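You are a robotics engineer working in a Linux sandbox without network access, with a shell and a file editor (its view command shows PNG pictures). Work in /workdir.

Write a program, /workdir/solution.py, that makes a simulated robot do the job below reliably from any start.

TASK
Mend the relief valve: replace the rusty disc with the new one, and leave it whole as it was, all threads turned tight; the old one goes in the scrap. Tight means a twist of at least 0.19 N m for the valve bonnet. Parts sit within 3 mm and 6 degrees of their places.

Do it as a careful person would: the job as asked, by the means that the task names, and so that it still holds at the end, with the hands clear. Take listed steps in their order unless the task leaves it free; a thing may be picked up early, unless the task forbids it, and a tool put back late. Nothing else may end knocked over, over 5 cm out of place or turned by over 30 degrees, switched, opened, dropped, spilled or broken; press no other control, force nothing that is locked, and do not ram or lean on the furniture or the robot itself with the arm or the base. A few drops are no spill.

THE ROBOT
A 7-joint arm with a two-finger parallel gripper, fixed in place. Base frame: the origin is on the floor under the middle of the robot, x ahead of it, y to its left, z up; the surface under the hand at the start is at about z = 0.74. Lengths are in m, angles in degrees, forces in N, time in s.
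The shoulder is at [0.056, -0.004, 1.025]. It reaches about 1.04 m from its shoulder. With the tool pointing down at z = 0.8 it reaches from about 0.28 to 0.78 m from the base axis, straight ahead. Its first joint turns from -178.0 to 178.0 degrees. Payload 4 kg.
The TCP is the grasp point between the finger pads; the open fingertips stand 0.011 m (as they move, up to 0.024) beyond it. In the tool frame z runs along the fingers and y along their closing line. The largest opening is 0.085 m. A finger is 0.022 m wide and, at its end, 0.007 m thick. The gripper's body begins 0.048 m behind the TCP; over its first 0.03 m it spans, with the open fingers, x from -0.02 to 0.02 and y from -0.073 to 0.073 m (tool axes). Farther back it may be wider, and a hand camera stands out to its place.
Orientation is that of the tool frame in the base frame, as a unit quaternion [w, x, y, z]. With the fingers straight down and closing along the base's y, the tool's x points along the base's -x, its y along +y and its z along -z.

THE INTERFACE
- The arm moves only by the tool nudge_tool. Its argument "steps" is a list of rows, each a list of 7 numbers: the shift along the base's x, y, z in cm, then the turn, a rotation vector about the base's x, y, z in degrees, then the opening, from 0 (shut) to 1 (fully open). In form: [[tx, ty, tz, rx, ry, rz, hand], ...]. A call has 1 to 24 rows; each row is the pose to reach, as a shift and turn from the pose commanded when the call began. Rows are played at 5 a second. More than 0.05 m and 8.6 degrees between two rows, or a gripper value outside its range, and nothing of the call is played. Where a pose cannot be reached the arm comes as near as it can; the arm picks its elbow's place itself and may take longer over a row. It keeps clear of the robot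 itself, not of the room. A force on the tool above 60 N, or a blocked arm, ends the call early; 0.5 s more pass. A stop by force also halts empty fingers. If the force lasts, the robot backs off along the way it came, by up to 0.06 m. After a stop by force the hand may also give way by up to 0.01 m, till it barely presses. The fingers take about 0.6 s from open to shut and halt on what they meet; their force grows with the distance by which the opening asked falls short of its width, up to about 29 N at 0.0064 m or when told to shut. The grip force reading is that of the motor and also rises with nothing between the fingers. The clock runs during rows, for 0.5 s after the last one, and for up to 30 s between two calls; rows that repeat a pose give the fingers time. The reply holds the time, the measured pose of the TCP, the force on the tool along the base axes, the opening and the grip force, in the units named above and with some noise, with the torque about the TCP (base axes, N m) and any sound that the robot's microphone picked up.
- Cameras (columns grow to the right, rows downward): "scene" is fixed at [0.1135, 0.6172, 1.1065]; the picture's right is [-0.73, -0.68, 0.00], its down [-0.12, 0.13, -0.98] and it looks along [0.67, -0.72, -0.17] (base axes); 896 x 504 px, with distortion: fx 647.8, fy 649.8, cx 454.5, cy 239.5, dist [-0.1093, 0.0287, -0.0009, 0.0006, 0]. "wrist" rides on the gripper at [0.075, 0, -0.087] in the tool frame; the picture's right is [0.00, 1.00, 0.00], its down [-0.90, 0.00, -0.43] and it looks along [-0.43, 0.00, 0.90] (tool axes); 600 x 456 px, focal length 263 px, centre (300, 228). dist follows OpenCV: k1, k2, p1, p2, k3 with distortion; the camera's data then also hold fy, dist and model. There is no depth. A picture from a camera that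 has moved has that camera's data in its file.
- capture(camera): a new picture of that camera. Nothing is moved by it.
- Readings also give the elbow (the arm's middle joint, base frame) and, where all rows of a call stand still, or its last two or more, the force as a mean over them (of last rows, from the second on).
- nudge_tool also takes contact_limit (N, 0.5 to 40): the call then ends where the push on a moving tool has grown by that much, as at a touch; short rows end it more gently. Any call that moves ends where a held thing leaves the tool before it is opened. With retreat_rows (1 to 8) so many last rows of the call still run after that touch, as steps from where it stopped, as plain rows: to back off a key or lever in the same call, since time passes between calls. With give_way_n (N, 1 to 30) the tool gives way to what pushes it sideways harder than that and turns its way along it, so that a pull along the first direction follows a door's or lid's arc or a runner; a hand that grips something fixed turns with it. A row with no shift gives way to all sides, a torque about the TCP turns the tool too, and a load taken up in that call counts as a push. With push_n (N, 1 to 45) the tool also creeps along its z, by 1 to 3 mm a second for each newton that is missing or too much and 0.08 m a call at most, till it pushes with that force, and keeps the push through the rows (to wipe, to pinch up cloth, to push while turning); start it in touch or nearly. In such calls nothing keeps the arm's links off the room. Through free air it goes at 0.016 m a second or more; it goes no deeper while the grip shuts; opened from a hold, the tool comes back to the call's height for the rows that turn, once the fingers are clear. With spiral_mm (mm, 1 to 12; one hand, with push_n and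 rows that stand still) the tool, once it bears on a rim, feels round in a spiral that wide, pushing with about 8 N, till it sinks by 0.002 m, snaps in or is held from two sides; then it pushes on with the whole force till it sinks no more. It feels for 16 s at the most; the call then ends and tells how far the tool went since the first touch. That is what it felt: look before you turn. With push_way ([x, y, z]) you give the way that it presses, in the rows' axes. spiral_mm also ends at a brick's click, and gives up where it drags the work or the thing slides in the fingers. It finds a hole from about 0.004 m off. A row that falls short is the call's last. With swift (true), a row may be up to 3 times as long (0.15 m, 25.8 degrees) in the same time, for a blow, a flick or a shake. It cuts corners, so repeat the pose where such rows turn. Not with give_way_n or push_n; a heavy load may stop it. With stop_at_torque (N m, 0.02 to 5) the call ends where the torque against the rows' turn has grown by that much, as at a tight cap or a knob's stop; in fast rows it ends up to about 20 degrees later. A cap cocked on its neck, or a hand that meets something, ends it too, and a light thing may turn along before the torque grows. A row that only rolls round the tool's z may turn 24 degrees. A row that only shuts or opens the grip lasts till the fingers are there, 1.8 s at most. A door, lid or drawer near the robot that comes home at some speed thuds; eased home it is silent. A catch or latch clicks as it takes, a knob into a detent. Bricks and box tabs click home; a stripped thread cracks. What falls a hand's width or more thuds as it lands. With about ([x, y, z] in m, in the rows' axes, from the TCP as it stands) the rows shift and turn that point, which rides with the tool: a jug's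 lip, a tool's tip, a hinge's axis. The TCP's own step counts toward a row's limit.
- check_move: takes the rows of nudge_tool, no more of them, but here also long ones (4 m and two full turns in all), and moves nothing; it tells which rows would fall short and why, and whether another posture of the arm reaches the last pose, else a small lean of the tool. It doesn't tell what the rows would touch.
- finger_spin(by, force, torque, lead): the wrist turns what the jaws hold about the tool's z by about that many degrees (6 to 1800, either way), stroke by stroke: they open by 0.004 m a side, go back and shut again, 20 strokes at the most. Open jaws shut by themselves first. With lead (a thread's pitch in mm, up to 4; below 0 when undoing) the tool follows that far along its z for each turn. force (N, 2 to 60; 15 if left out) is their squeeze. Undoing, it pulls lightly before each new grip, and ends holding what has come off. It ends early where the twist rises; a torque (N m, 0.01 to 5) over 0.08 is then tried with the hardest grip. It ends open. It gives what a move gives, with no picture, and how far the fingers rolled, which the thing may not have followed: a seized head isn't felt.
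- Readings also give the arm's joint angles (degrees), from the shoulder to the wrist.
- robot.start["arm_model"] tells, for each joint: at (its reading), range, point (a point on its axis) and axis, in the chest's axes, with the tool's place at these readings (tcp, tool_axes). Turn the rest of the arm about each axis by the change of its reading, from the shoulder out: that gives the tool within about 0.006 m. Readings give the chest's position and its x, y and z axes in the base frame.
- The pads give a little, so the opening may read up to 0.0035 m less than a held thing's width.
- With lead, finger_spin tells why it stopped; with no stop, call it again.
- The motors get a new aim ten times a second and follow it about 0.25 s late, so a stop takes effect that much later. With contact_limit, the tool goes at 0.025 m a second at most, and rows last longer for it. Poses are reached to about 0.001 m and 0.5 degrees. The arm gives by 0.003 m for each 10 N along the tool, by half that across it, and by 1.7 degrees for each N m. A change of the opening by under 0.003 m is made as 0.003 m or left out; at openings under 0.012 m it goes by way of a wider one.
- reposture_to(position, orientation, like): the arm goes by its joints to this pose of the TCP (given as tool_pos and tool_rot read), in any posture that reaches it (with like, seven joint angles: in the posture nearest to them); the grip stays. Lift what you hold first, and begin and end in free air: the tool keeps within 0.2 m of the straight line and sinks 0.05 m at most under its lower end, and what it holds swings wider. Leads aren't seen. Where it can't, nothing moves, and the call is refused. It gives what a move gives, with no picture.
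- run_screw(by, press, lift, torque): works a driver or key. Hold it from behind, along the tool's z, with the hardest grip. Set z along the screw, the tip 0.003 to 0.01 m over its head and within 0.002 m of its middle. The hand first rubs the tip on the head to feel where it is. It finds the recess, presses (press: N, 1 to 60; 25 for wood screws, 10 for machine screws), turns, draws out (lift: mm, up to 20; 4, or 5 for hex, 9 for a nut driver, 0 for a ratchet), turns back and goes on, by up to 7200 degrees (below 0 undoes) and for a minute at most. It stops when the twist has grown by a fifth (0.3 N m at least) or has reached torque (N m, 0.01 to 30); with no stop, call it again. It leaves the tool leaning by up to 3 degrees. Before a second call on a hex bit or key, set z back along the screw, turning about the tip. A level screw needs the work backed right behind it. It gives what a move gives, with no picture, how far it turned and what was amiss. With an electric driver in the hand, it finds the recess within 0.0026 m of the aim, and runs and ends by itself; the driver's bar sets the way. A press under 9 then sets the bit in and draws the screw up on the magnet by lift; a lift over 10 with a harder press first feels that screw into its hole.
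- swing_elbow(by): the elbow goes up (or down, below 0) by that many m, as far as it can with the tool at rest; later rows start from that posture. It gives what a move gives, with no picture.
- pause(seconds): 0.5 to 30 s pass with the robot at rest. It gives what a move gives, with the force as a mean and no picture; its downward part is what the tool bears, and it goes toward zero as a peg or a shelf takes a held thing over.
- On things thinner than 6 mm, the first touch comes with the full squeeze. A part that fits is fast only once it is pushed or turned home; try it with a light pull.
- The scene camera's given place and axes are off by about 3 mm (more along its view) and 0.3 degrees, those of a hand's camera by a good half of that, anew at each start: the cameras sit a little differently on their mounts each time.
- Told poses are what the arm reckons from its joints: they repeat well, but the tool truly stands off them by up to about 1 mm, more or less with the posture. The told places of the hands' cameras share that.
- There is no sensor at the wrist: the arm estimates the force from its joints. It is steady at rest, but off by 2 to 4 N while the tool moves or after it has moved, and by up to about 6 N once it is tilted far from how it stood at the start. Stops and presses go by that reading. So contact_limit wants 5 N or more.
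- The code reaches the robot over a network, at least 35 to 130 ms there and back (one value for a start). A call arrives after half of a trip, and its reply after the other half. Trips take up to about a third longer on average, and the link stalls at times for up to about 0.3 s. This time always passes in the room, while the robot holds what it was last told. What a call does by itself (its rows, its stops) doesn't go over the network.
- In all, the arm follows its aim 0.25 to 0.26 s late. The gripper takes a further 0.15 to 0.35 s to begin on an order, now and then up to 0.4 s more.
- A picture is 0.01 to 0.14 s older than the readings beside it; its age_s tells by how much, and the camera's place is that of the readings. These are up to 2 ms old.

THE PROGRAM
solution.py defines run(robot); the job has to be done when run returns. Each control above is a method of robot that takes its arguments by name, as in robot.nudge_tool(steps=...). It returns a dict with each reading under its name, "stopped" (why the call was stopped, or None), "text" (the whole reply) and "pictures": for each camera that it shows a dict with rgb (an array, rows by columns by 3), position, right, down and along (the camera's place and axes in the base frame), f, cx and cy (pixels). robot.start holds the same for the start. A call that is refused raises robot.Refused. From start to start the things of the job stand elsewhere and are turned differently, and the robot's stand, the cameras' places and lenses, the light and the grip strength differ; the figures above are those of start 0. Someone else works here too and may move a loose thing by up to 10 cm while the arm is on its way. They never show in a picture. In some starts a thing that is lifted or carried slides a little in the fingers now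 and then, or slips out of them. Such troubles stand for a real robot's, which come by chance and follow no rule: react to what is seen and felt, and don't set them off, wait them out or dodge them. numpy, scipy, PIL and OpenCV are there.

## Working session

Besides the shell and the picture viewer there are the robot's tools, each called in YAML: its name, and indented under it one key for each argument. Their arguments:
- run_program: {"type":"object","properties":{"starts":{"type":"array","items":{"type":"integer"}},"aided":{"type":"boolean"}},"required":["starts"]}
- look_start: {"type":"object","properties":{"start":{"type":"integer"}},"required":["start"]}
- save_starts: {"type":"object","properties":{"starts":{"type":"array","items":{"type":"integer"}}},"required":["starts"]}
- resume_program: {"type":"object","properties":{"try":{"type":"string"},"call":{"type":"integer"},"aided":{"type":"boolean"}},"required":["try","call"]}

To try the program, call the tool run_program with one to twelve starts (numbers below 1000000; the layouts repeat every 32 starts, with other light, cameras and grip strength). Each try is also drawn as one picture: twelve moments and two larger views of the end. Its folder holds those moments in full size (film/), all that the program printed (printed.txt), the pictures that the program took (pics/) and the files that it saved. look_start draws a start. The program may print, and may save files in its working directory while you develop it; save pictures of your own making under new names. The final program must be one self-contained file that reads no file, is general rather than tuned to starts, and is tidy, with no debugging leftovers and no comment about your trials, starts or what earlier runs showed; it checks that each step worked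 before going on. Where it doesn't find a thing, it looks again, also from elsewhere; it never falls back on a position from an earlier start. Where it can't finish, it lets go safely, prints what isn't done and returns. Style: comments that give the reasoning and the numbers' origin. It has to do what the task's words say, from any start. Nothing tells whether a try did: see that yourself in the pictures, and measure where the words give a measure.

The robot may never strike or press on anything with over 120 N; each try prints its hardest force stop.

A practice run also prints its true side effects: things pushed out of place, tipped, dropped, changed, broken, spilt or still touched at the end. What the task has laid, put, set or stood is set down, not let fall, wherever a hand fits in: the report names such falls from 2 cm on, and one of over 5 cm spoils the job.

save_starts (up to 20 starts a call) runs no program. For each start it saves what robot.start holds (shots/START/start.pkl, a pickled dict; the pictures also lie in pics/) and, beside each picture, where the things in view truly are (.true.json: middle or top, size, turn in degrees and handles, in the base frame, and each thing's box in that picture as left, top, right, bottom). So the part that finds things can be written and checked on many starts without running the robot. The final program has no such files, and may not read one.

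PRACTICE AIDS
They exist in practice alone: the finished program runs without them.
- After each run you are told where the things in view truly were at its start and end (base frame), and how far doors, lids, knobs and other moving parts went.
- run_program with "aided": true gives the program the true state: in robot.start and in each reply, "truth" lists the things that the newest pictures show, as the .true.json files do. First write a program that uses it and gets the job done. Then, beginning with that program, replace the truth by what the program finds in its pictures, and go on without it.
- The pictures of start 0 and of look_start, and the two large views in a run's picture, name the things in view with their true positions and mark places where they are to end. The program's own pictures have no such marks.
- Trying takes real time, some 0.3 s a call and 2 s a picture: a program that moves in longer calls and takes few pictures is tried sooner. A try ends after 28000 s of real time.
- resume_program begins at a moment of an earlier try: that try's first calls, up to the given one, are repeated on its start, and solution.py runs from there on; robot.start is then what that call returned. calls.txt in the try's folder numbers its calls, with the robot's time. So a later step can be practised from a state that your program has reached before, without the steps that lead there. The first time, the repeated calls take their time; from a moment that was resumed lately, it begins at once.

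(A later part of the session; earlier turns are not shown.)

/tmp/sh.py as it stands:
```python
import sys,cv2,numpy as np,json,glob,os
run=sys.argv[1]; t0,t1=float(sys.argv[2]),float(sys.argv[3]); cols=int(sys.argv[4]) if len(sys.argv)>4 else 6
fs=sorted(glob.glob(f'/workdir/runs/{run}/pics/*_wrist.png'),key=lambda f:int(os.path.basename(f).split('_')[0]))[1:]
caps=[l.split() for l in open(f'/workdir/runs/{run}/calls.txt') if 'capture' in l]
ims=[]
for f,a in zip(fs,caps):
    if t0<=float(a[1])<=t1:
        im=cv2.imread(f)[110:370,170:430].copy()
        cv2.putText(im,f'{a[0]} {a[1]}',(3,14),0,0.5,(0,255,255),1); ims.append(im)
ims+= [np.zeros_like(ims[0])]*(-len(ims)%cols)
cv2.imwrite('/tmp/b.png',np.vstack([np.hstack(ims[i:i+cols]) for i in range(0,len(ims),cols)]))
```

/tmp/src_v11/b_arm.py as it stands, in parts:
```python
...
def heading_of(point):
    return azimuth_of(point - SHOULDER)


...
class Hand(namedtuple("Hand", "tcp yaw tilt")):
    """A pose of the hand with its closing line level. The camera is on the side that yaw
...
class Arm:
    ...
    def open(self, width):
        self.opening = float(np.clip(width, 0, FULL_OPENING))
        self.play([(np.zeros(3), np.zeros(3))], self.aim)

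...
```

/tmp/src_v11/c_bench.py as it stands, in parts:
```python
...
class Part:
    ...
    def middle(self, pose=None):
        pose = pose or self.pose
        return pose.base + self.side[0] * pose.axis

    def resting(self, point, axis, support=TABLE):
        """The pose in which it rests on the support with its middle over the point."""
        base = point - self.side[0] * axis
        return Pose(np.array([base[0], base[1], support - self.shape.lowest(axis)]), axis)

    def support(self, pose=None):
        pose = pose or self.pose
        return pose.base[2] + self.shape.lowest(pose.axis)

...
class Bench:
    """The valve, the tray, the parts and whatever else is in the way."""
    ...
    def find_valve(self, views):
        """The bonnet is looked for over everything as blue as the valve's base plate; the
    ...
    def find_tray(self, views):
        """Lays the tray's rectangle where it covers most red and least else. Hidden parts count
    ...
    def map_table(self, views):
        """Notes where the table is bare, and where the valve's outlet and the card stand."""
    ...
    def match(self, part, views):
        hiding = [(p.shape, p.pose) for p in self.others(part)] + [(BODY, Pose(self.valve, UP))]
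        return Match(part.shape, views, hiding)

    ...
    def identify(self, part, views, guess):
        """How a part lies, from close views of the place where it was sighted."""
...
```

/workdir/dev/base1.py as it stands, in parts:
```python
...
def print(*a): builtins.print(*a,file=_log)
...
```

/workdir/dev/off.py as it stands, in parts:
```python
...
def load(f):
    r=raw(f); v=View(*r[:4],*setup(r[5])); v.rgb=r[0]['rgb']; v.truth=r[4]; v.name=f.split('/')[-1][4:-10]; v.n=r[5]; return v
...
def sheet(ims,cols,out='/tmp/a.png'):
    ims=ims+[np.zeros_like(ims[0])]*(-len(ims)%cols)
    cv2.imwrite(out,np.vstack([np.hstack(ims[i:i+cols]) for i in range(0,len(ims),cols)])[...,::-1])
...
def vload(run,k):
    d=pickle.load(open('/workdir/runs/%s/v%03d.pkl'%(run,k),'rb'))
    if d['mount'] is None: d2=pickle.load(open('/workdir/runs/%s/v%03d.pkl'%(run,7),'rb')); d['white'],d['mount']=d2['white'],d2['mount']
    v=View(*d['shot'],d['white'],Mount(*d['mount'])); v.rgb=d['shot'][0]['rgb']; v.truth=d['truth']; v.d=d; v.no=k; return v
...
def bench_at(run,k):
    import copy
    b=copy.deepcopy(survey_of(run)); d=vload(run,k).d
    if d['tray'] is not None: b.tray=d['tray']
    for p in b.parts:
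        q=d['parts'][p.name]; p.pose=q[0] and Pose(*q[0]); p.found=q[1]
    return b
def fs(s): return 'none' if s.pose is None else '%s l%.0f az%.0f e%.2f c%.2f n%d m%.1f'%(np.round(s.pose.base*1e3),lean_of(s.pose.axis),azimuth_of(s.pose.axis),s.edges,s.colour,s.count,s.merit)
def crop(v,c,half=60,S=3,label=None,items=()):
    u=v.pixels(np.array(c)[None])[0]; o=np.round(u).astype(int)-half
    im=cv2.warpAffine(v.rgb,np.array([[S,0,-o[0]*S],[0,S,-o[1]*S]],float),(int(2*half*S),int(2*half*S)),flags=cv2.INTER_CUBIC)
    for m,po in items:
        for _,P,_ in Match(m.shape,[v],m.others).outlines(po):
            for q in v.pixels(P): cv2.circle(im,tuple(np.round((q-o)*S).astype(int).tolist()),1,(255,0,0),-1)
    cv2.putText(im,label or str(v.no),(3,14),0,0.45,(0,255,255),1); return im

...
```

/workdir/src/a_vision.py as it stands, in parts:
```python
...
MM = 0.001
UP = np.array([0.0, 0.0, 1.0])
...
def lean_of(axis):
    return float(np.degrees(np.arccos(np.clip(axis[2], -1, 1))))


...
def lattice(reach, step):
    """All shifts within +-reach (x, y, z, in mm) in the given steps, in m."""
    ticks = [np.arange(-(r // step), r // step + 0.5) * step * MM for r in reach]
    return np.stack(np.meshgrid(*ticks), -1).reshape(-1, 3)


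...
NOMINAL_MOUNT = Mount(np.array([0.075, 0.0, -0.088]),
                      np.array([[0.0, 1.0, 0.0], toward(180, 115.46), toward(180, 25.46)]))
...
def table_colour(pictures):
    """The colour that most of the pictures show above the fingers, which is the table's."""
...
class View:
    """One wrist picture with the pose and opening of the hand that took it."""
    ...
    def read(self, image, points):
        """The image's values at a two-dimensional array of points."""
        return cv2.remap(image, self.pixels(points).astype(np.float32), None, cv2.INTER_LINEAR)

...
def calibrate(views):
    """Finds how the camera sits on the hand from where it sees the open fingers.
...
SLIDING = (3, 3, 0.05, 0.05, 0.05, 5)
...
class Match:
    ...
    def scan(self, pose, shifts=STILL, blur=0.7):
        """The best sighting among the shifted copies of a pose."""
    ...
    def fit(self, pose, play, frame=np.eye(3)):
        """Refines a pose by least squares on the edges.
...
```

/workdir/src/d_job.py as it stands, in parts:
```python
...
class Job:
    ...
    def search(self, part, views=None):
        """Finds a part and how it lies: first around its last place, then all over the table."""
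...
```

View /tmp/b.png

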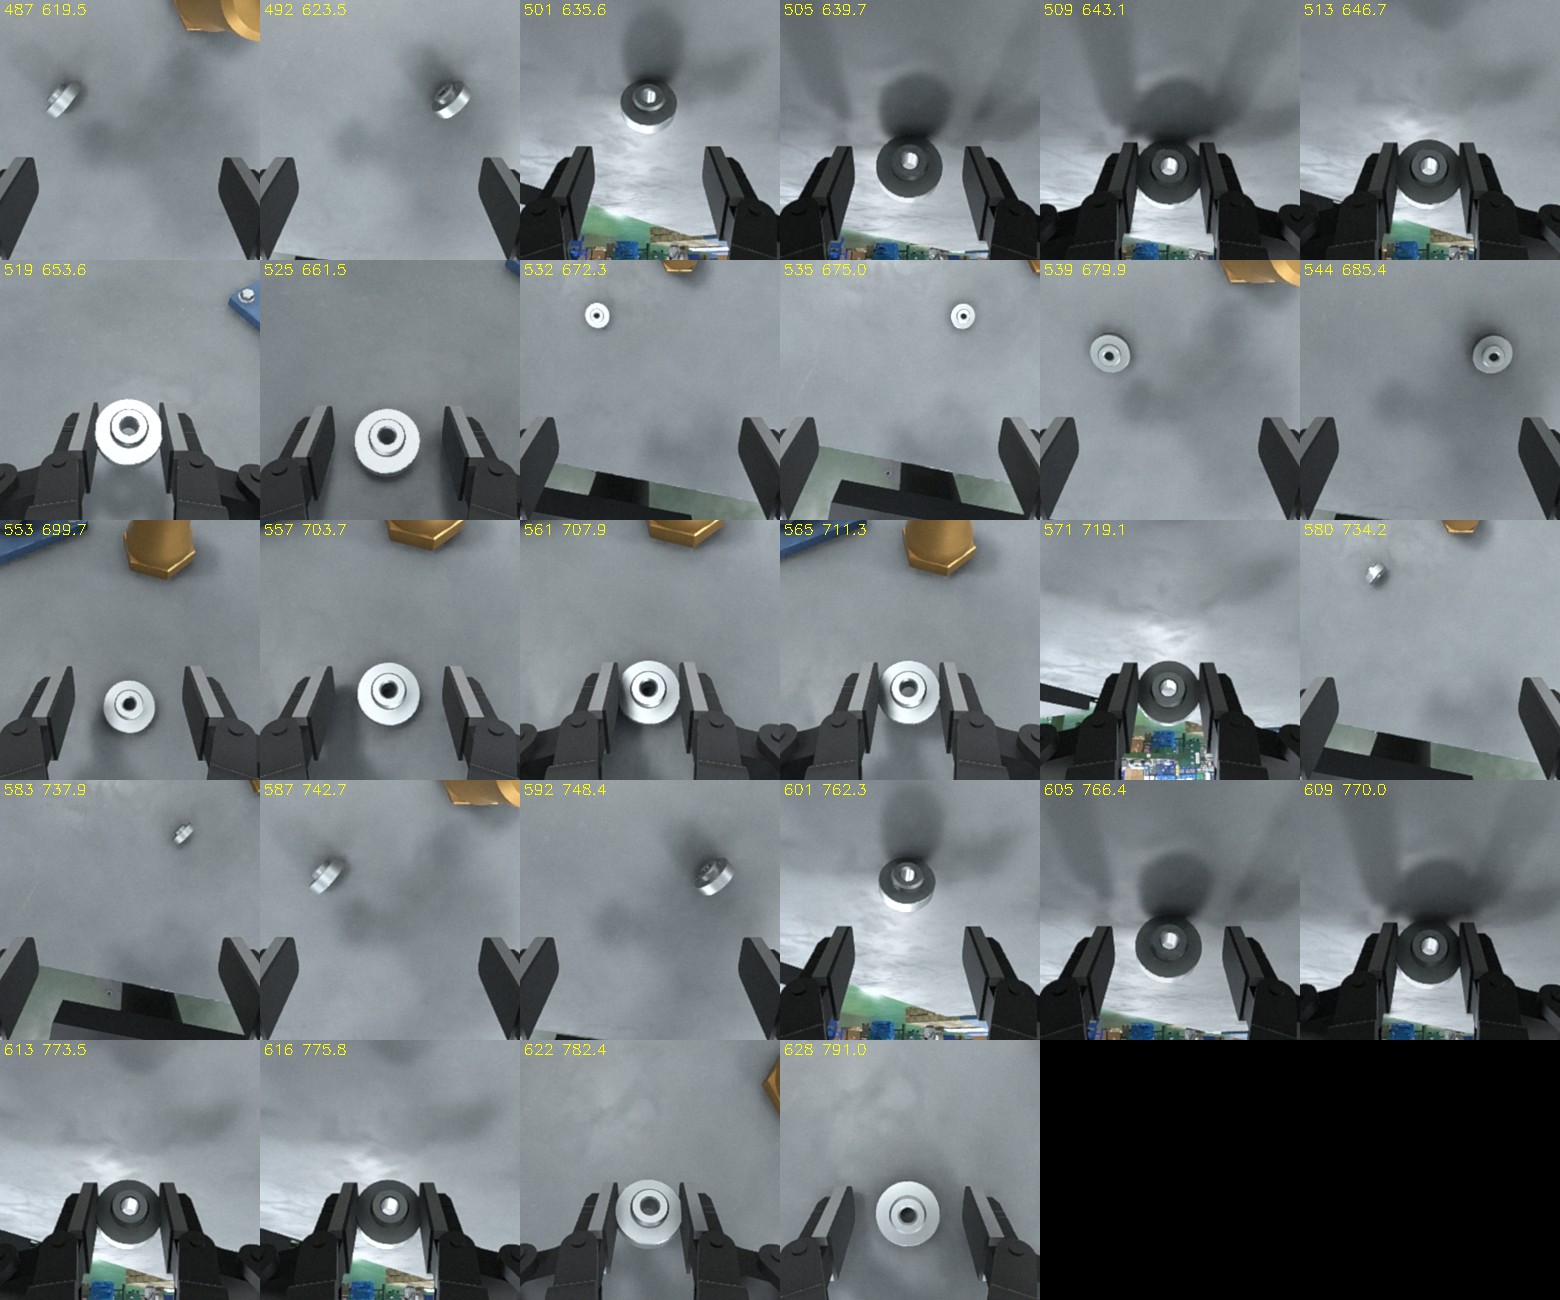

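```bash
cd /workdir && cat >> dev/off.py <<'EOF'

# ---- views of a run made without the harness, rebuilt from its pictures and camera files ----
import os
@functools.lru_cache(None)
def _clean(run):
    fs_=sorted(glob.glob(f'/workdir/runs/{run}/pics/*_wrist.png'),key=lambda f:int(os.path.basename(f).split('_')[0]))[1:]
    calls=[int(l.split()[0]) for l in open(f'/workdir/runs/{run}/calls.txt') if 'capture' in l]
    def cam(f):
        j=json.load(open(f[:-3]+'json')); j['rgb']=cv2.imread(f)[...,::-1].copy()
        return j,np.array(j['position']),Rotation.from_matrix([j['right'],j['down'],j['along']]).as_matrix()
    hands=[Hand(np.array([0.53,y,1.12]),0.5*heading_of(np.array([0.53,y,0])),t) for y,t in zip((-0.15,-0.15,0.25,0.25),(5,30,30,5))]
    C=[cam(f) for f in fs_[:4]]
    place=np.mean([(c[1]-h.tcp)@h.axes for c,h in zip(C,hands)],0)
    axes=Rotation.from_matrix([c[2]@h.axes for c,h in zip(C,hands)]).mean().as_matrix()
    def shot(f,w):
        j,p,A=cam(f); tool=A.T@axes; return j,p-tool@place,tool,w
    S=[shot(f,0.085) for f in fs_[:4]]; white=table_colour([s[0]['rgb'] for s in S])
    vs=[View(*s,white,NOMINAL_MOUNT) for s in S]; mount=calibrate(vs)
    b=Bench(); b.valve,b.tray=b.find_valve(vs),b.find_tray(vs); b.map_table(vs)
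    return dict(zip(calls,fs_)),shot,white,mount,b
def cload(run,call,w=0.085):
    F,shot,white,mount,b=_clean(run); s=shot(F[call],w); v=View(*s,white,mount); v.rgb=s[0]['rgb']; v.no=call; return v
EOF
cat > /tmp/t50.py <<'EOF'
exec(open('/workdir/dev/off.py').read())
run='031_start141'; b=_clean(run)[4]; part=b.stack[3]
ims=[]
for pair,close in (((487,492),(501,505,509)),((587,592),(601,605,609))):
    vs=[cload(run,k) for k in pair]
    mid=(vs[0].tcp+vs[1].tcp)/2; guess=part.resting(mid,UP)
    pose=b.identify(part,vs,guess); m=b.match(part,vs)
    flip=part.resting(part.middle(pose),-pose.axis)
    print('identify',fs(m.scan(pose)))
    f=m.fit(m.fit(m.scan(flip,lattice((5,5,0),0.6)).pose,SLIDING).pose,SLIDING); print('  flip',fs(f))
    for v in vs: ims+=[crop(v,part.middle(pose),35,4,items=[(m,pose)]),crop(v,part.middle(pose),35,4,items=[(m,f.pose)])]
    for k,w in zip(close,(0.054,0.054,0.031)):
        v=cload(run,k,w); m=b.match(part,[v]); out=[]
        for p in (pose,flip):
            sh=lattice((8,8,0),0.6); sh=sh[np.abs(sh@pose.axis)<3*MM]
            s=m.fit(m.scan(p,sh).pose,SLIDING); out.append(fs(s)); ims.append(crop(v,part.middle(pose),46.67,3,items=[(m,s.pose)])[:280,:280] if 0 else crop(v,part.middle(pose),70,2,items=[(m,s.pose)]))
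        print('  close',k,' | '.join(out))
sheet(ims,5,'/tmp/b.png')
EOF
python3 /tmp/t50.py
```

```text
identify [476.  82. 753.] l90 az60 e0.40 c1.00 n175 m2.7
  flip [486.  98. 756.] l90 az-121 e0.35 c1.00 n201 m2.2
  close 501 [475.  80. 753.] l90 az59 e0.50 c0.95 n118 m3.1 | [486.  99. 756.] l90 az-122 e0.52 c0.98 n186 m4.4
  close 505 [475.  79. 753.] l90 az63 e0.38 c0.87 n148 m1.9 | [486.  99. 756.] l90 az-121 e0.44 c0.93 n233 m3.4
  close 509 [476.  79. 753.] l90 az63 e0.30 c0.45 n140 m0.5 | [486.  98. 756.] l90 az-121 e0.41 c0.66 n218 m2.0
identify [474.  83. 754.] l92 az59 e0.40 c1.00 n176 m2.6
  flip [484.  99. 756.] l88 az-122 e0.31 c1.00 n204 m1.6
  close 601 [474.  81. 754.] l92 az58 e0.51 c1.00 n119 m3.4 | [485.  99. 756.] l88 az-123 e0.51 c1.00 n185 m4.2
  close 605 [474.  81. 754.] l92 az61 e0.41 c0.86 n144 m2.1 | [485.  99. 756.] l88 az-123 e0.49 c0.93 n230 m4.0
  close 609 [475.  82. 754.] l92 az59 e0.28 c0.57 n135 m0.5 | [485.  99. 756.] l88 az-124 e0.40 c0.60 n216 m1.8
```

View /tmp/b.png

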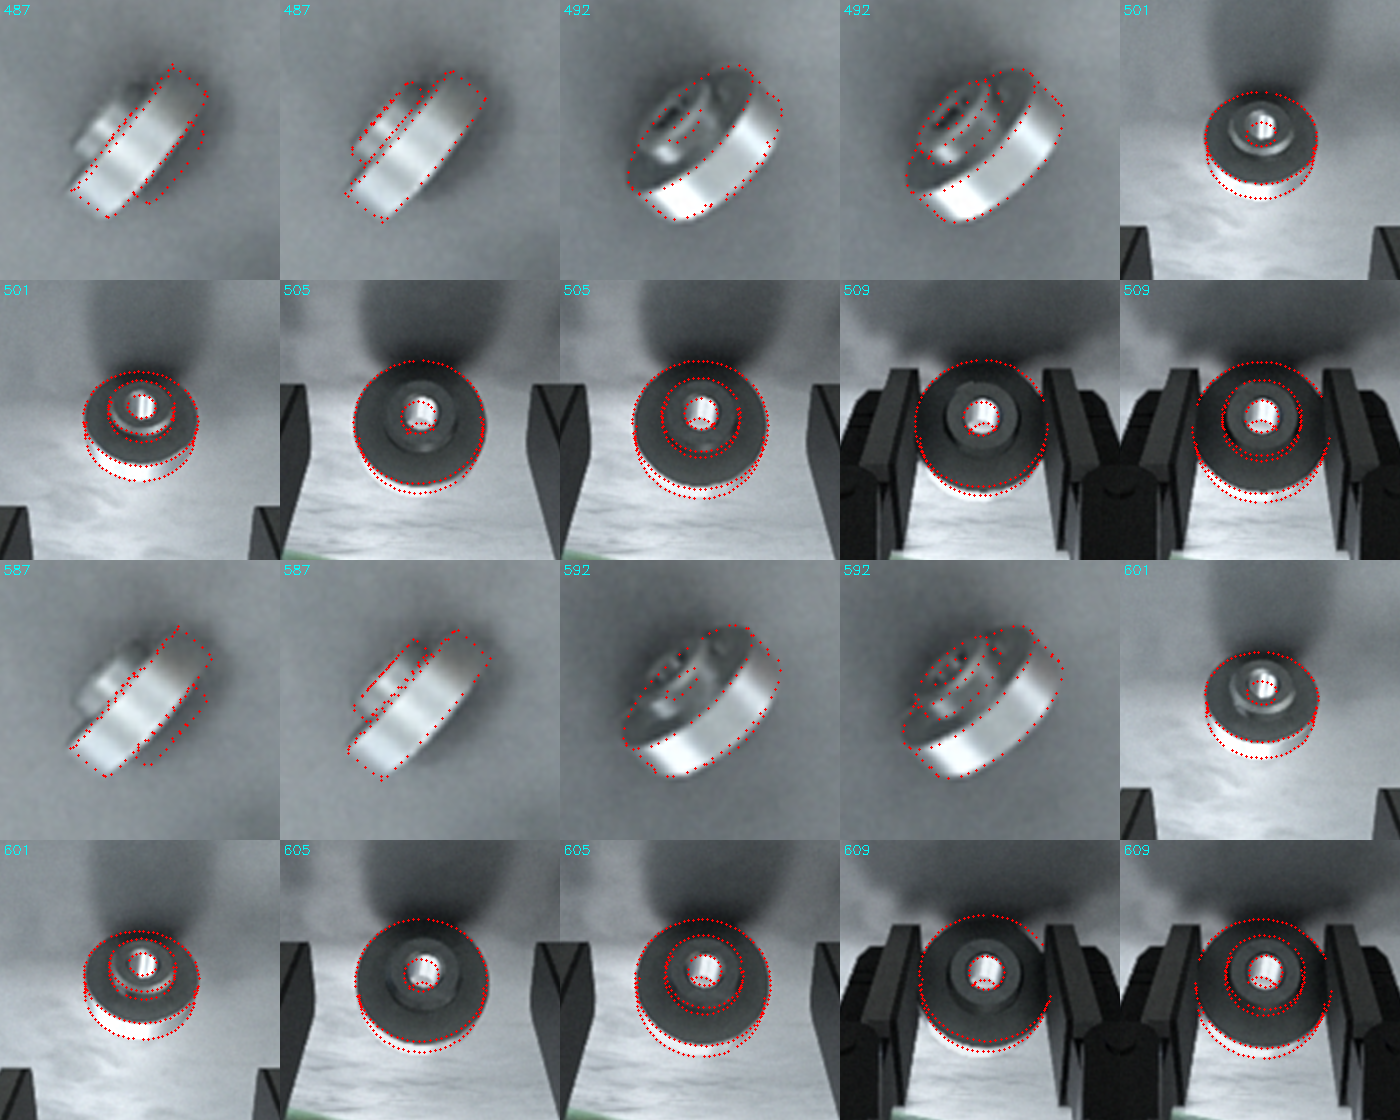

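```bash
cd /workdir && cat > /tmp/t51.py <<'EOF'
exec(open('/workdir/dev/off.py').read())
ims=[]
for f in sorted(glob.glob('/workdir/runs/0[123]*/log.txt')):
    run=f.split('/')[-2]
    if not os.path.exists(f'/workdir/runs/{run}/v012.pkl') or run[:3] in ('024','025','027','029') or run<'014': continue
    L=open(f).read().split('\n')
    for i,l in enumerate(L):
        m=re.search(r'> approach (\w+ spring plate|spindle guide) G\(yaw (\S+) tilt (\S+)',l)
        if not m: continue
        ks=[]
        for x in L[i+1:i+60]:
            if re.search(r'> (set_aside|insert|recover)',x): break
            q=re.search(r'view (\d+)',x)
            if q: ks.append(int(q.group(1)))
        if not ks: continue
        try: d=pickle.load(open('/workdir/runs/%s/v%03d.pkl'%(run,ks[0]),'rb'))
        except Exception: continue
        if abs(d['parts'][m.group(1)][0][1][2])>0.95: continue
        out=[]
        for k in ks[:2]:
            try: v=vload(run,k); b=bench_at(run,k)
            except Exception as e: out.append('err'); continue
            part=[p for p in b.parts if p.name==m.group(1)][0]; pose=part.pose; mt=b.match(part,[v])
            sh=lattice((12,12,0) if k==ks[0] else (8,8,0),0.6); sh=sh[np.abs(sh@pose.axis)<3*MM]
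            a,c=[mt.fit(mt.scan(p,sh).pose,SLIDING) for p in (pose,part.resting(part.middle(),-pose.axis,part.support()))]
            out.append('v%d %.1f/%.1f (e%.2f/%.2f)%s'%(k,a.merit,c.merit,a.edges,c.edges,' <<<' if c.merit>a.merit else ''))
            if c.merit>0.85*a.merit and a.pose and c.pose: ims+=[crop(v,part.middle(),50,2,label=f'{run[:3]}_{run[9:]} {k}',items=[(mt,s.pose)]) for s in (a,c)]
        print(run,m.group(1)[:5],'lean %.0f tilt %s'%(lean_of(pose.axis),m.group(3)),' | '.join(out),flush=True)
sheet(ims,8,'/tmp/b.png')
EOF
python3 /tmp/t51.py
```

```text
015_start21 upper lean 90 tilt -27 v162 3.6/1.8 (e0.54/0.34) | v163 3.9/1.7 (e0.53/0.31)
015_start22 upper lean 90 tilt 60 v159 0.1/0.0 (e0.21/0.20)
015_start22 upper lean 90 tilt 60 v194 -0.0/0.2 (e0.20/0.23) <<<
015_start22 upper lean 90 tilt 60 v275 0.7/-0.3 (e0.27/0.17)
015_start22 upper lean 90 tilt 39 v326 1.0/0.7 (e0.29/0.26)
016_start22 spind lean 22 tilt 0 v41 1.0/3.7 (e0.30/0.46) <<<
016_start22 spind lean 24 tilt 0 v46 1.0/1.8 (e0.30/0.38) <<<
016_start22 spind lean 18 tilt 0 v51 1.3/2.3 (e0.34/0.39) <<< | v52 0.6/1.4 (e0.26/0.32) <<<
016_start22 spind lean 18 tilt 0 v57 1.3/2.7 (e0.33/0.42) <<< | v58 0.3/1.2 (e0.23/0.30) <<<
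016_start22 spind lean 22 tilt 0 v103 1.0/4.1 (e0.32/0.48) <<<
016_start22 spind lean 30 tilt 0 v130 1.4/3.0 (e0.37/0.42) <<< | v131 1.0/2.4 (e0.29/0.38) <<<
016_start22 spind lean 21 tilt 0 v136 1.7/4.4 (e0.40/0.50) <<< | v137 1.3/3.7 (e0.33/0.46) <<<
016_start22 spind lean 24 tilt 0 v148 0.6/1.6 (e0.27/0.37) <<<
016_start22 spind lean 34 tilt 0 v159 2.3/4.3 (e0.43/0.49) <<< | v160 1.1/2.4 (e0.31/0.43) <<<
016_start22 spind lean 36 tilt 0 v177 2.1/4.3 (e0.42/0.52) <<< | v178 0.9/3.1 (e0.29/0.43) <<<
016_start22 spind lean 36 tilt 0 v183 2.2/4.2 (e0.42/0.49) <<< | v184 0.8/3.0 (e0.28/0.41) <<<
016_start22 spind lean 24 tilt 0 v194 0.8/1.5 (e0.29/0.36) <<<
016_start22 spind lean 35 tilt 0 v199 2.1/4.3 (e0.42/0.50) <<< | v200 1.2/2.9 (e0.33/0.41) <<<
016_start22 spind lean 35 tilt 0 v205 2.0/4.3 (e0.42/0.50) <<< | v206 1.1/2.5 (e0.31/0.42) <<<
016_start22 spind lean 24 tilt 0 v221 0.9/1.7 (e0.29/0.38) <<<
016_start22 spind lean 24 tilt 0 v226 1.1/1.5 (e0.31/0.36) <<<
016_start22 spind lean 36 tilt 0 v231 2.2/4.1 (e0.43/0.48) <<< | v232 0.6/2.8 (e0.26/0.45) <<<
016_start22 spind lean 23 tilt 0 v242 0.8/1.6 (e0.29/0.37) <<< | v243 0.8/1.3 (e0.28/0.31) <<<
016_start22 spind lean 22 tilt 0 v248 1.1/4.6 (e0.32/0.51) <<<
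016_start22 spind lean 19 tilt 0 v253 1.2/2.2 (e0.33/0.38) <<< | v254 0.5/1.3 (e0.25/0.31) <<<
017_start25 lower lean 90 tilt 39 v95 1.6/0.9 (e0.35/0.29) | v96 2.4/2.3 (e0.39/0.39)
017_start25 lower lean 90 tilt 39 v105 1.9/1.3 (e0.38/0.33) | v106 2.1/2.3 (e0.38/0.39) <<<
017_start25 lower lean 90 tilt 51 v133 -0.5/-1.0 (e0.14/0.10)
017_start25 lower lean 90 tilt 39 v157 -0.6/-0.9 (e0.14/0.11)
017_start28 lower lean 90 tilt 6 v41 -0.0/-0.0 (e0.00/0.00)
017_start28 lower lean 90 tilt 6 v46 -0.0/-0.0 (e0.00/0.00)
017_start30 lower lean 97 tilt 15 v70 -0.0/-0.0 (e0.00/0.00)
017_start30 lower lean 90 tilt 39 v79 0.3/0.7 (e0.23/0.28) <<<
018_start42 spind lean 65 tilt 33 v79 5.5/1.2 (e0.61/0.31) | v80 6.5/1.1 (e0.63/0.28)
020_start44 spind lean 142 tilt 27 v78 7.5/5.0 (e0.73/0.53) | v79 7.4/3.4 (e0.65/0.40)
020_start44 spind lean 90 tilt 45 v87 3.7/1.1 (e0.51/0.32) | v88 5.0/1.3 (e0.58/0.32)
020_start58 upper lean 90 tilt -33 v32 3.5/2.0 (e0.52/0.34) | v33 3.7/1.8 (e0.51/0.32)
020_start58 upper lean 90 tilt -27 v48 3.2/1.9 (e0.50/0.34) | v49 3.9/2.0 (e0.52/0.33)
020_start58 upper lean 90 tilt -33 v183 3.9/4.6 (e0.56/0.54) <<< | v184 3.7/4.4 (e0.52/0.50) <<<
020_start58 upper lean 90 tilt -33 v199 3.6/1.8 (e0.52/0.33) | v200 3.5/1.7 (e0.49/0.31)
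021_start49 spind lean 148 tilt 30 v41 9.0/5.3 (e0.82/0.55) | v42 10.0/4.3 (e0.79/0.45)
021_start49 spind lean 90 tilt 45 v50 3.8/0.6 (e0.52/0.27) | v51 5.0/0.5 (e0.58/0.24)
021_start49 spind lean 90 tilt 45 v104 3.8/0.8 (e0.52/0.29) | v105 4.7/0.4 (e0.57/0.23)
021_start49 spind lean 142 tilt 39 v182 8.6/5.3 (e0.82/0.55) | v183 8.4/4.1 (e0.73/0.43)
021_start49 spind lean 142 tilt 27 v198 4.3/3.1 (e0.50/0.41) | v199 2.8/1.0 (e0.37/0.27)
021_start50 lower lean 92 tilt 15 v280 2.3/1.5 (e0.44/0.34) | v281 3.0/2.2 (e0.45/0.41)
021_start50 lower lean 90 tilt 39 v289 1.3/0.5 (e0.32/0.25) | v290 2.2/1.7 (e0.39/0.35)
021_start50 lower lean 90 tilt 0 v295 2.4/2.7 (e0.41/0.46) <<< | v296 3.1/2.0 (e0.45/0.38)
021_start50 lower lean 90 tilt 0 v304 2.1/2.8 (e0.38/0.46) <<< | v305 3.0/1.6 (e0.44/0.35)
021_start50 lower lean 90 tilt 0 v313 2.0/2.7 (e0.37/0.45) <<< | v314 3.2/1.9 (e0.46/0.37)
021_start50 lower lean 90 tilt 0 v322 2.1/2.3 (e0.38/0.43) <<< | v323 3.5/2.4 (e0.47/0.41)
021_start50 lower lean 90 tilt 0 v331 1.8/2.5 (e0.36/0.44) <<< | v332 3.2/2.2 (e0.45/0.38)
021_start50 lower lean 90 tilt 0 v340 1.9/2.1 (e0.36/0.40) <<< | v341 3.1/2.1 (e0.43/0.37)
021_start50 lower lean 90 tilt 0 v349 2.5/2.8 (e0.41/0.46) <<< | v350 3.0/2.2 (e0.44/0.39)
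021_start50 lower lean 90 tilt 0 v358 2.3/2.8 (e0.40/0.46) <<< | v359 3.4/2.2 (e0.49/0.38)
022_start56 upper lean 90 tilt -27 v32 3.7/1.9 (e0.54/0.34) | v33 5.0/2.3 (e0.62/0.35)
022_start56 lower lean 90 tilt -27 v142 3.7/2.5 (e0.48/0.43) | v143 3.4/3.1 (e0.43/0.47)
022_start59 upper lean 90 tilt 0 v32 2.0/1.1 (e0.39/0.29) | v33 3.3/1.9 (e0.48/0.34)
022_start59 upper lean 90 tilt -33 v41 2.7/1.2 (e0.45/0.29) | v42 3.5/1.7 (e0.49/0.31)
022_start59 spind lean 146 tilt 9 v67 8.1/3.1 (e0.72/0.40) | v68 8.0/1.6 (e0.66/0.31)
022_start62 lower lean 90 tilt -33 v91 3.4/2.0 (e0.46/0.38) | v92 3.3/2.3 (e0.42/0.40)
022_start62 lower lean 90 tilt 39 v98 1.2/1.6 (e0.31/0.35) <<< | v99 0.6/1.9 (e0.25/0.36) <<<
022_start62 lower lean 90 tilt -33 v121 3.3/1.9 (e0.44/0.38) | v122 3.6/2.7 (e0.44/0.43)
023_start56 lower lean 90 tilt 42 v133 1.3/1.5 (e0.32/0.34) <<< | v134 2.2/2.1 (e0.38/0.38)
023_start56 lower lean 90 tilt 39 v143 2.4/2.4 (e0.42/0.43) | v144 1.6/3.4 (e0.34/0.48) <<<
023_start56 lower lean 90 tilt 39 v169 2.2/1.8 (e0.41/0.37) | v170 2.5/2.7 (e0.40/0.43) <<<
023_start56 lower lean 90 tilt -33 v193 3.8/3.0 (e0.49/0.50) | v194 3.5/3.1 (e0.44/0.47)
023_start64 spind lean 142 tilt 27 v80 6.3/4.0 (e0.64/0.47) | v81 6.2/2.7 (e0.57/0.37)
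026_start71 lower lean 83 tilt 15 v39 1.0/1.2 (e0.36/0.42) <<< | v40 1.7/1.8 (e0.42/0.48) <<<
026_start71 lower lean 90 tilt 39 v48 1.5/1.1 (e0.34/0.30) | v49 2.8/2.3 (e0.43/0.39)
026_start71 lower lean 90 tilt 39 v58 1.6/1.2 (e0.35/0.32) | v59 2.8/2.9 (e0.44/0.44) <<<
028_start100 upper lean 90 tilt -27 v87 2.3/0.9 (e0.42/0.27) | v88 3.0/1.2 (e0.45/0.28)
```

View /tmp/b.png

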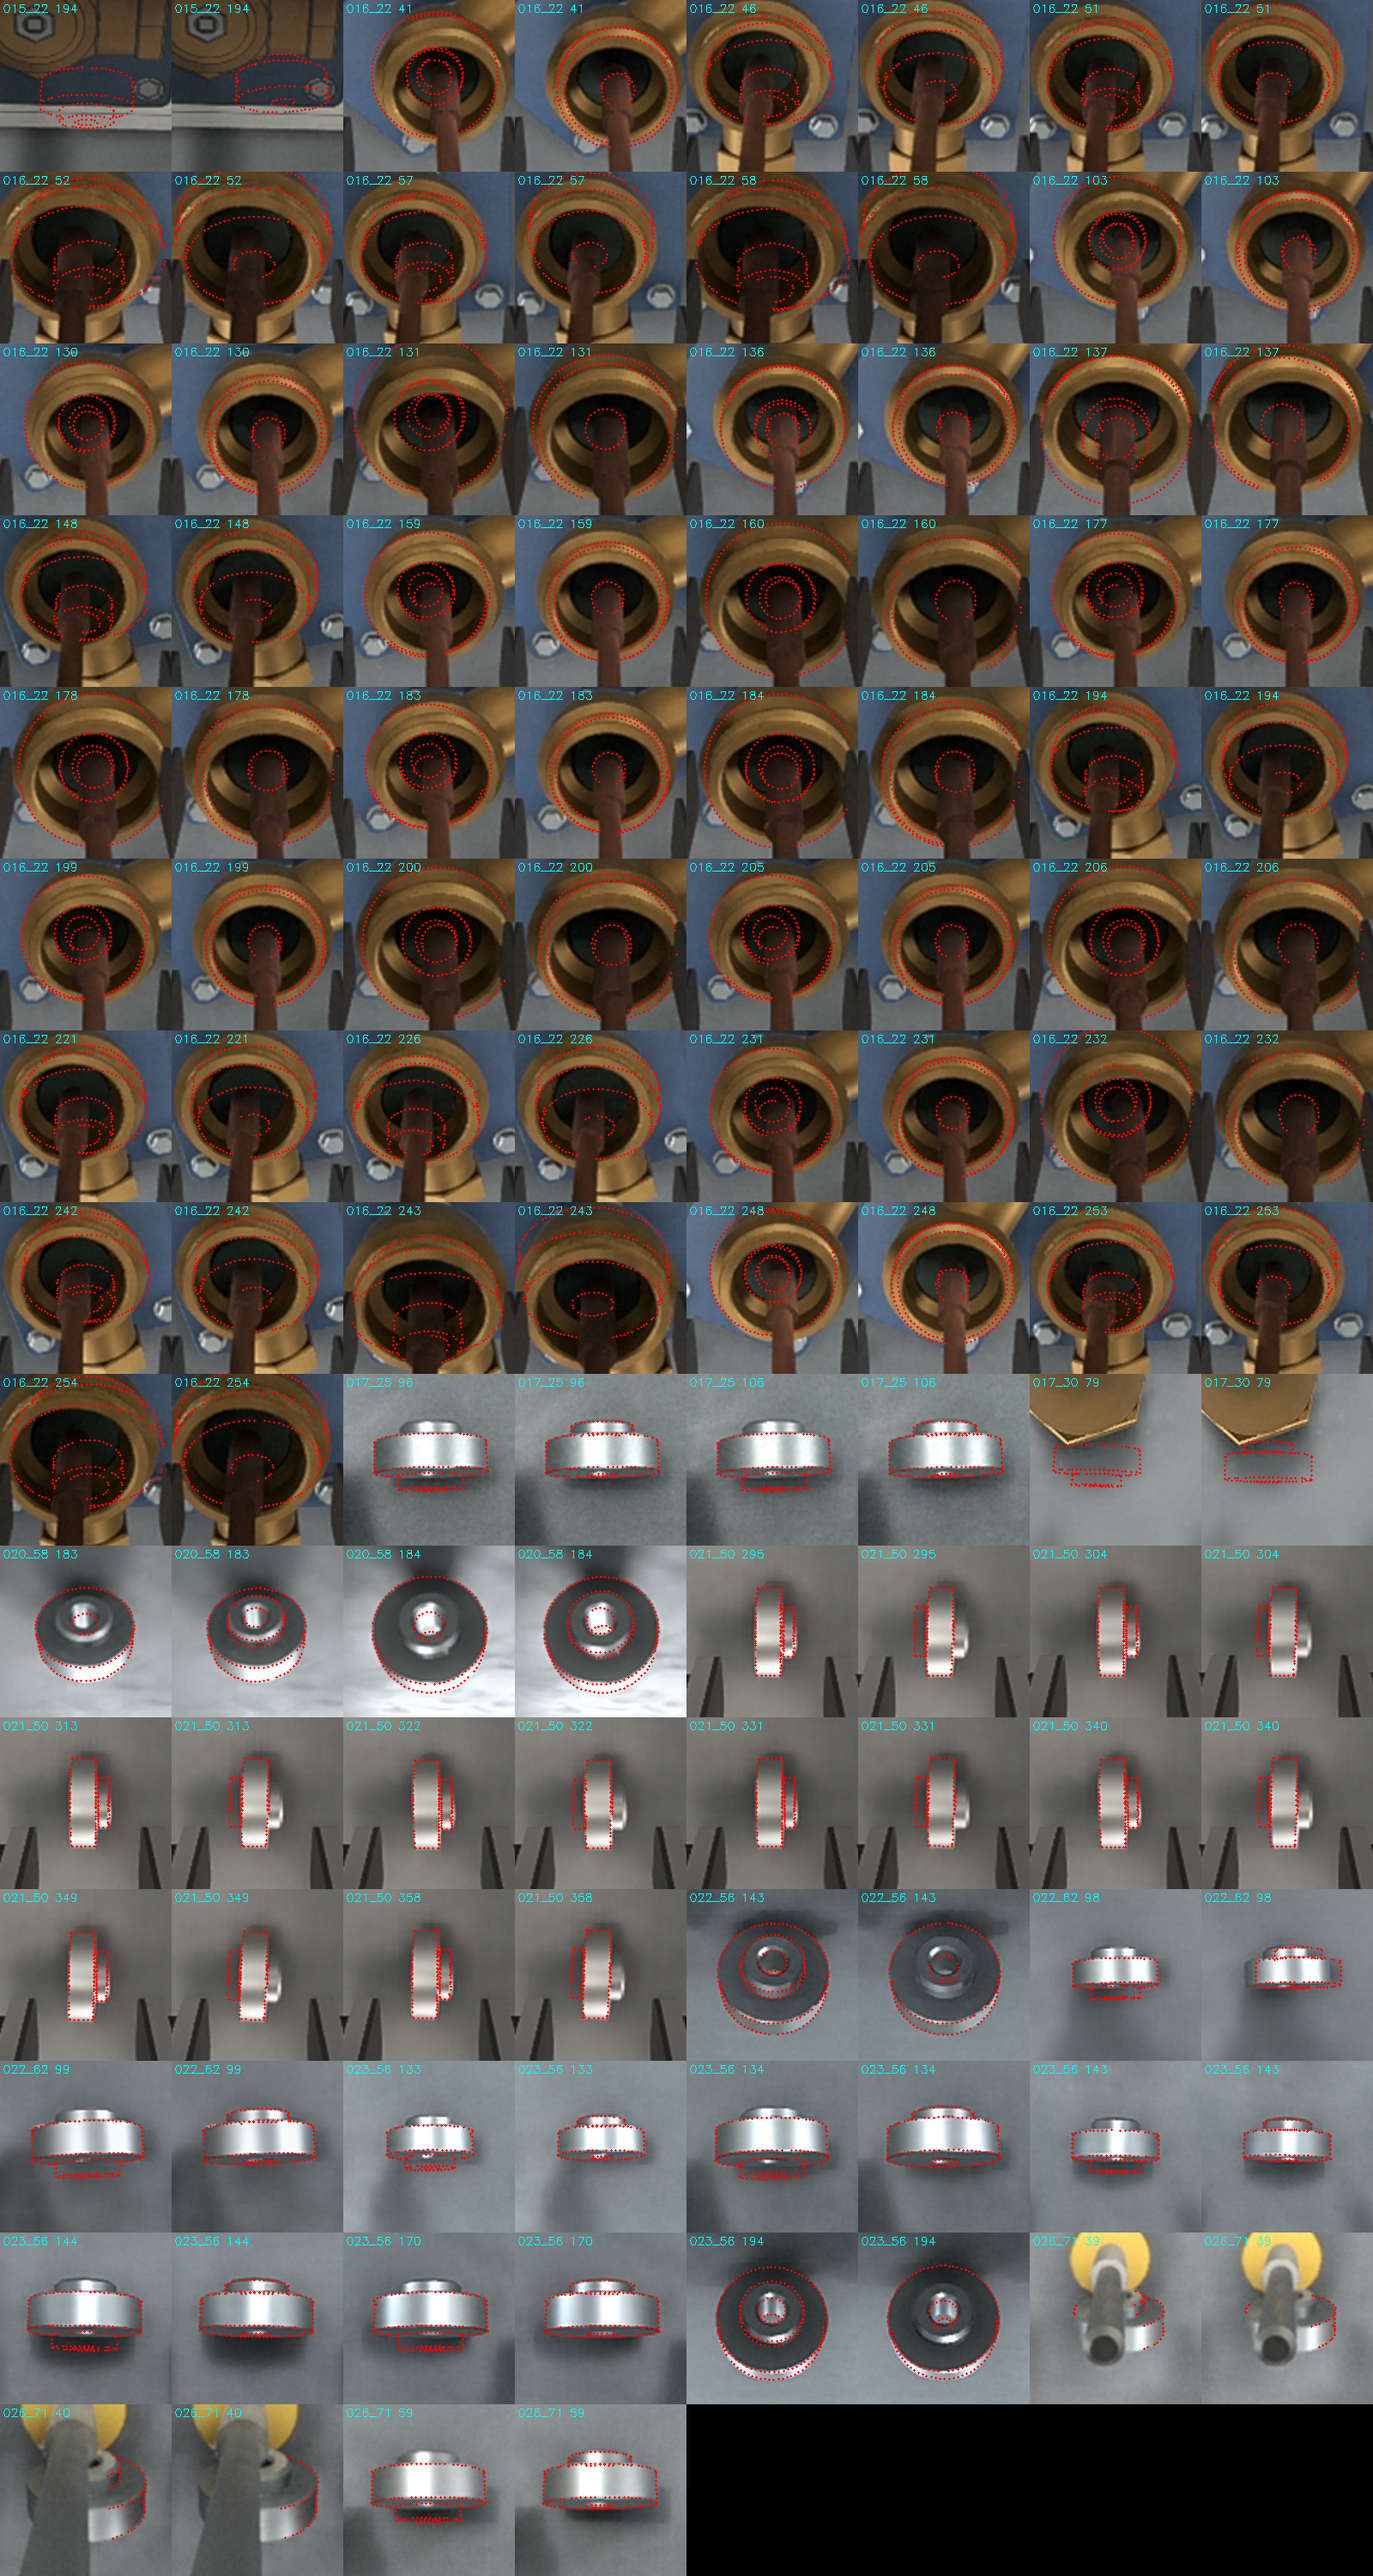

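```bash
cd /workdir && awk '$2>=385 && $2<=445' runs/031_start137/calls.txt | tr '\n' ';'; python3 /tmp/sh.py 031_start137 385 475 6
```

```text
304 388.9 s nudge_tool;305 393.9 s nudge_tool;306 395.9 s nudge_tool;307 396.9 s pause;308 397.0 s capture;309 397.4 s check_move;310 398.6 s nudge_tool;311 399.7 s nudge_tool;312 401.9 s nudge_tool;313 403.2 s nudge_tool;314 404.3 s pause;315 404.4 s capture;316 405.2 s nudge_tool;317 407.2 s nudge_tool;318 408.3 s pause;319 408.3 s capture;320 409.4 s nudge_tool;321 411.2 s nudge_tool;322 412.3 s pause;323 412.4 s capture;324 413.9 s nudge_tool;325 415.3 s nudge_tool;326 416.4 s pause;327 416.5 s capture;328 417.7 s nudge_tool;329 420.2 s pause;330 421.6 s nudge_tool;331 423.0 s nudge_tool;332 425.1 s nudge_tool;333 426.2 s pause;334 426.2 s capture;335 428.8 s nudge_tool;336 429.9 s pause;337 429.9 s capture;338 432.9 s nudge_tool;339 433.9 s nudge_tool;340 435.0 s pause;341 435.0 s capture;342 436.1 s nudge_tool;343 437.4 s nudge_tool;344 438.3 s nudge_tool;345 439.4 s pause;346 439.5 s capture;347 441.9 s check_move;348 442.7 s nudge_tool;349 443.9 s nudge_tool;350 444.6 s nudge_tool;
```

View /tmp/b.png

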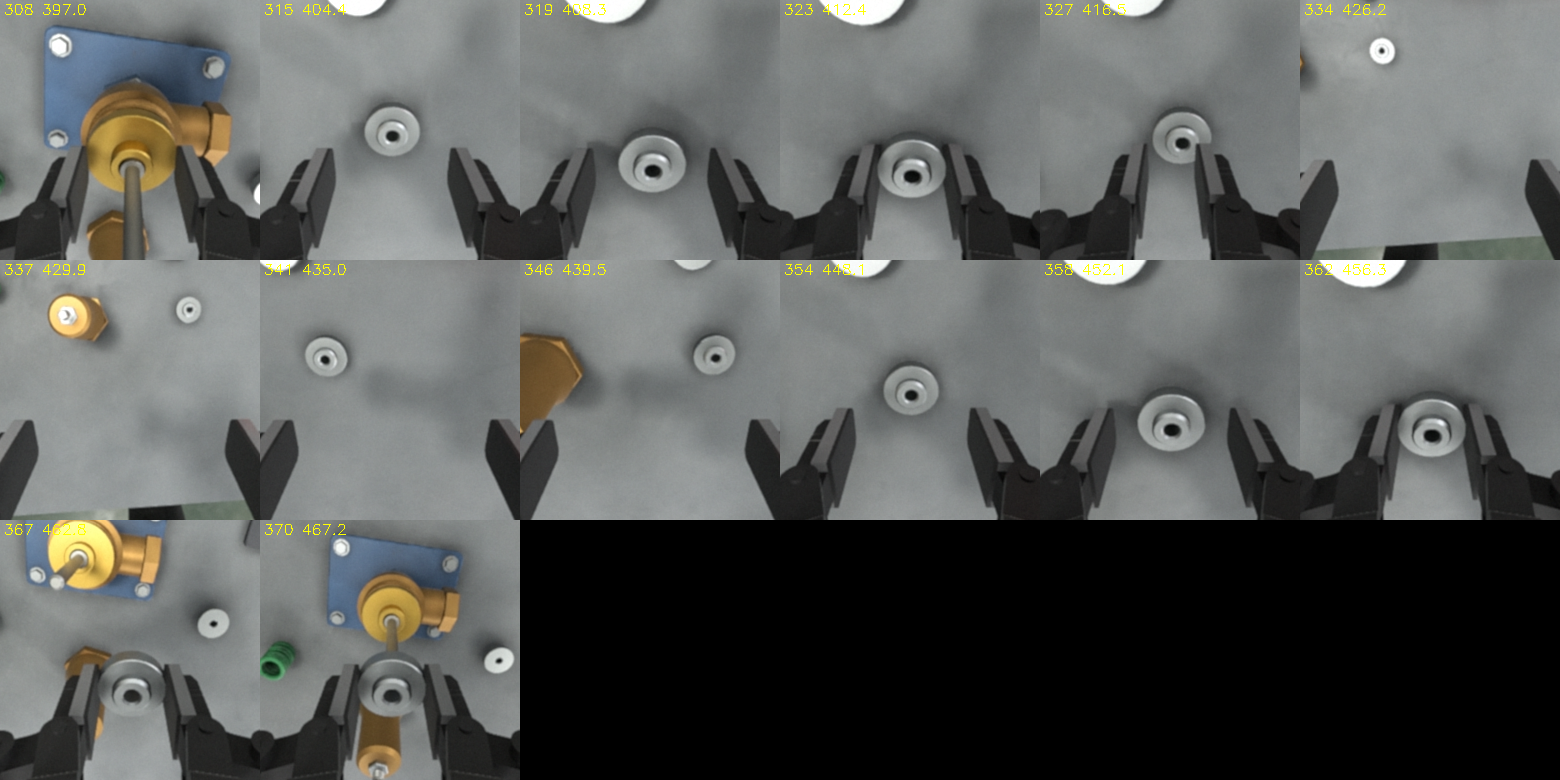

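```bash
cd /workdir && grep -l "passed its limit" runs/*/log.txt runs/*/printed.txt 2>/dev/null; grep -h "passed its limit" runs/0[2-3]*/log.txt | grep nudge | cut -c1-200 | head; cp solution.py /tmp/solution_v11.py; cat > solution.py <<'EOF'
def run(robot):
    def show(r): print(r.get('clock'), r.get('tool_pos'), r.get('contact_force'), r.get('grip_width'), r.get('grip_force'), r.get('stopped'), [l for l in r['text'].split('\n') if 'heard' in l])
    r = robot.pause(seconds=0.5); show(r)
    for k in range(1):
        show(robot.nudge_tool(steps=[[0, 0, 0.25 * (i + 1), 0, 0, 0, 0.023 / 0.085] for i in range(4)]))
    show(robot.pause(seconds=0.5))
    robot.capture(camera='wrist')
EOF
```

```text
runs/019_start29/log.txt
runs/007_start19/printed.txt
runs/007_start4/printed.txt
runs/007_start9/printed.txt
runs/031_start137/printed.txt
```

resume_program:
  try: "031_start137"
  call: 321
  aided: true

```text
start 137: the program ran to its end; ended at 415 s after 4 calls; force stops 0; side effects: none; picture: runs/032_start137/film.png
truly, at the start (base frame, m): new disc middle [0.817, 0.036, 0.792], turned 40.0 degrees; valve bonnet middle [0.73, 0.1, 0.858], turned -90.0 degrees; scrap top [0.74, -0.21, 0.744], turned -90.0 degrees
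truly, at the end (base frame, m): new disc middle [0.73, 0.1, 0.836], turned 46.0 degrees; spindle guide middle [0.73, 0.1, 0.813], turned -81.0 degrees; spring plate middle [0.589, -0.039, 0.747], turned -98.0 degrees; valve spring middle [0.64, 0.211, 0.759], turned -78.0 degrees; spring plate middle [0.671, -0.029, 0.747], turned -101.0 degrees; valve bonnet middle [0.59, 0.091, 0.8], turned -72.0 degrees; rusty disc middle [0.741, -0.214, 0.796], turned -115.0 degrees; scrap top [0.74, -0.21, 0.744], turned -90.0 degrees; scrap tray middle [0.74, -0.21, 0.755], turned -90.0 degrees
412.3 [0.5908, -0.0401, 0.7641] [1.5, 0.9, 1.4] 0.0316 35.2 None []
413.7 [0.5904, -0.0399, 0.7744] [0.8, 1.1, 0.2] 0.0207 0.0 stopped in row 4: the held thing left the tool; the commanded pose is now the measured one []
414.8 [0.5905, -0.0399, 0.7744] [0.9, 1.0, 0.3] 0.0241 0.0 None []
```

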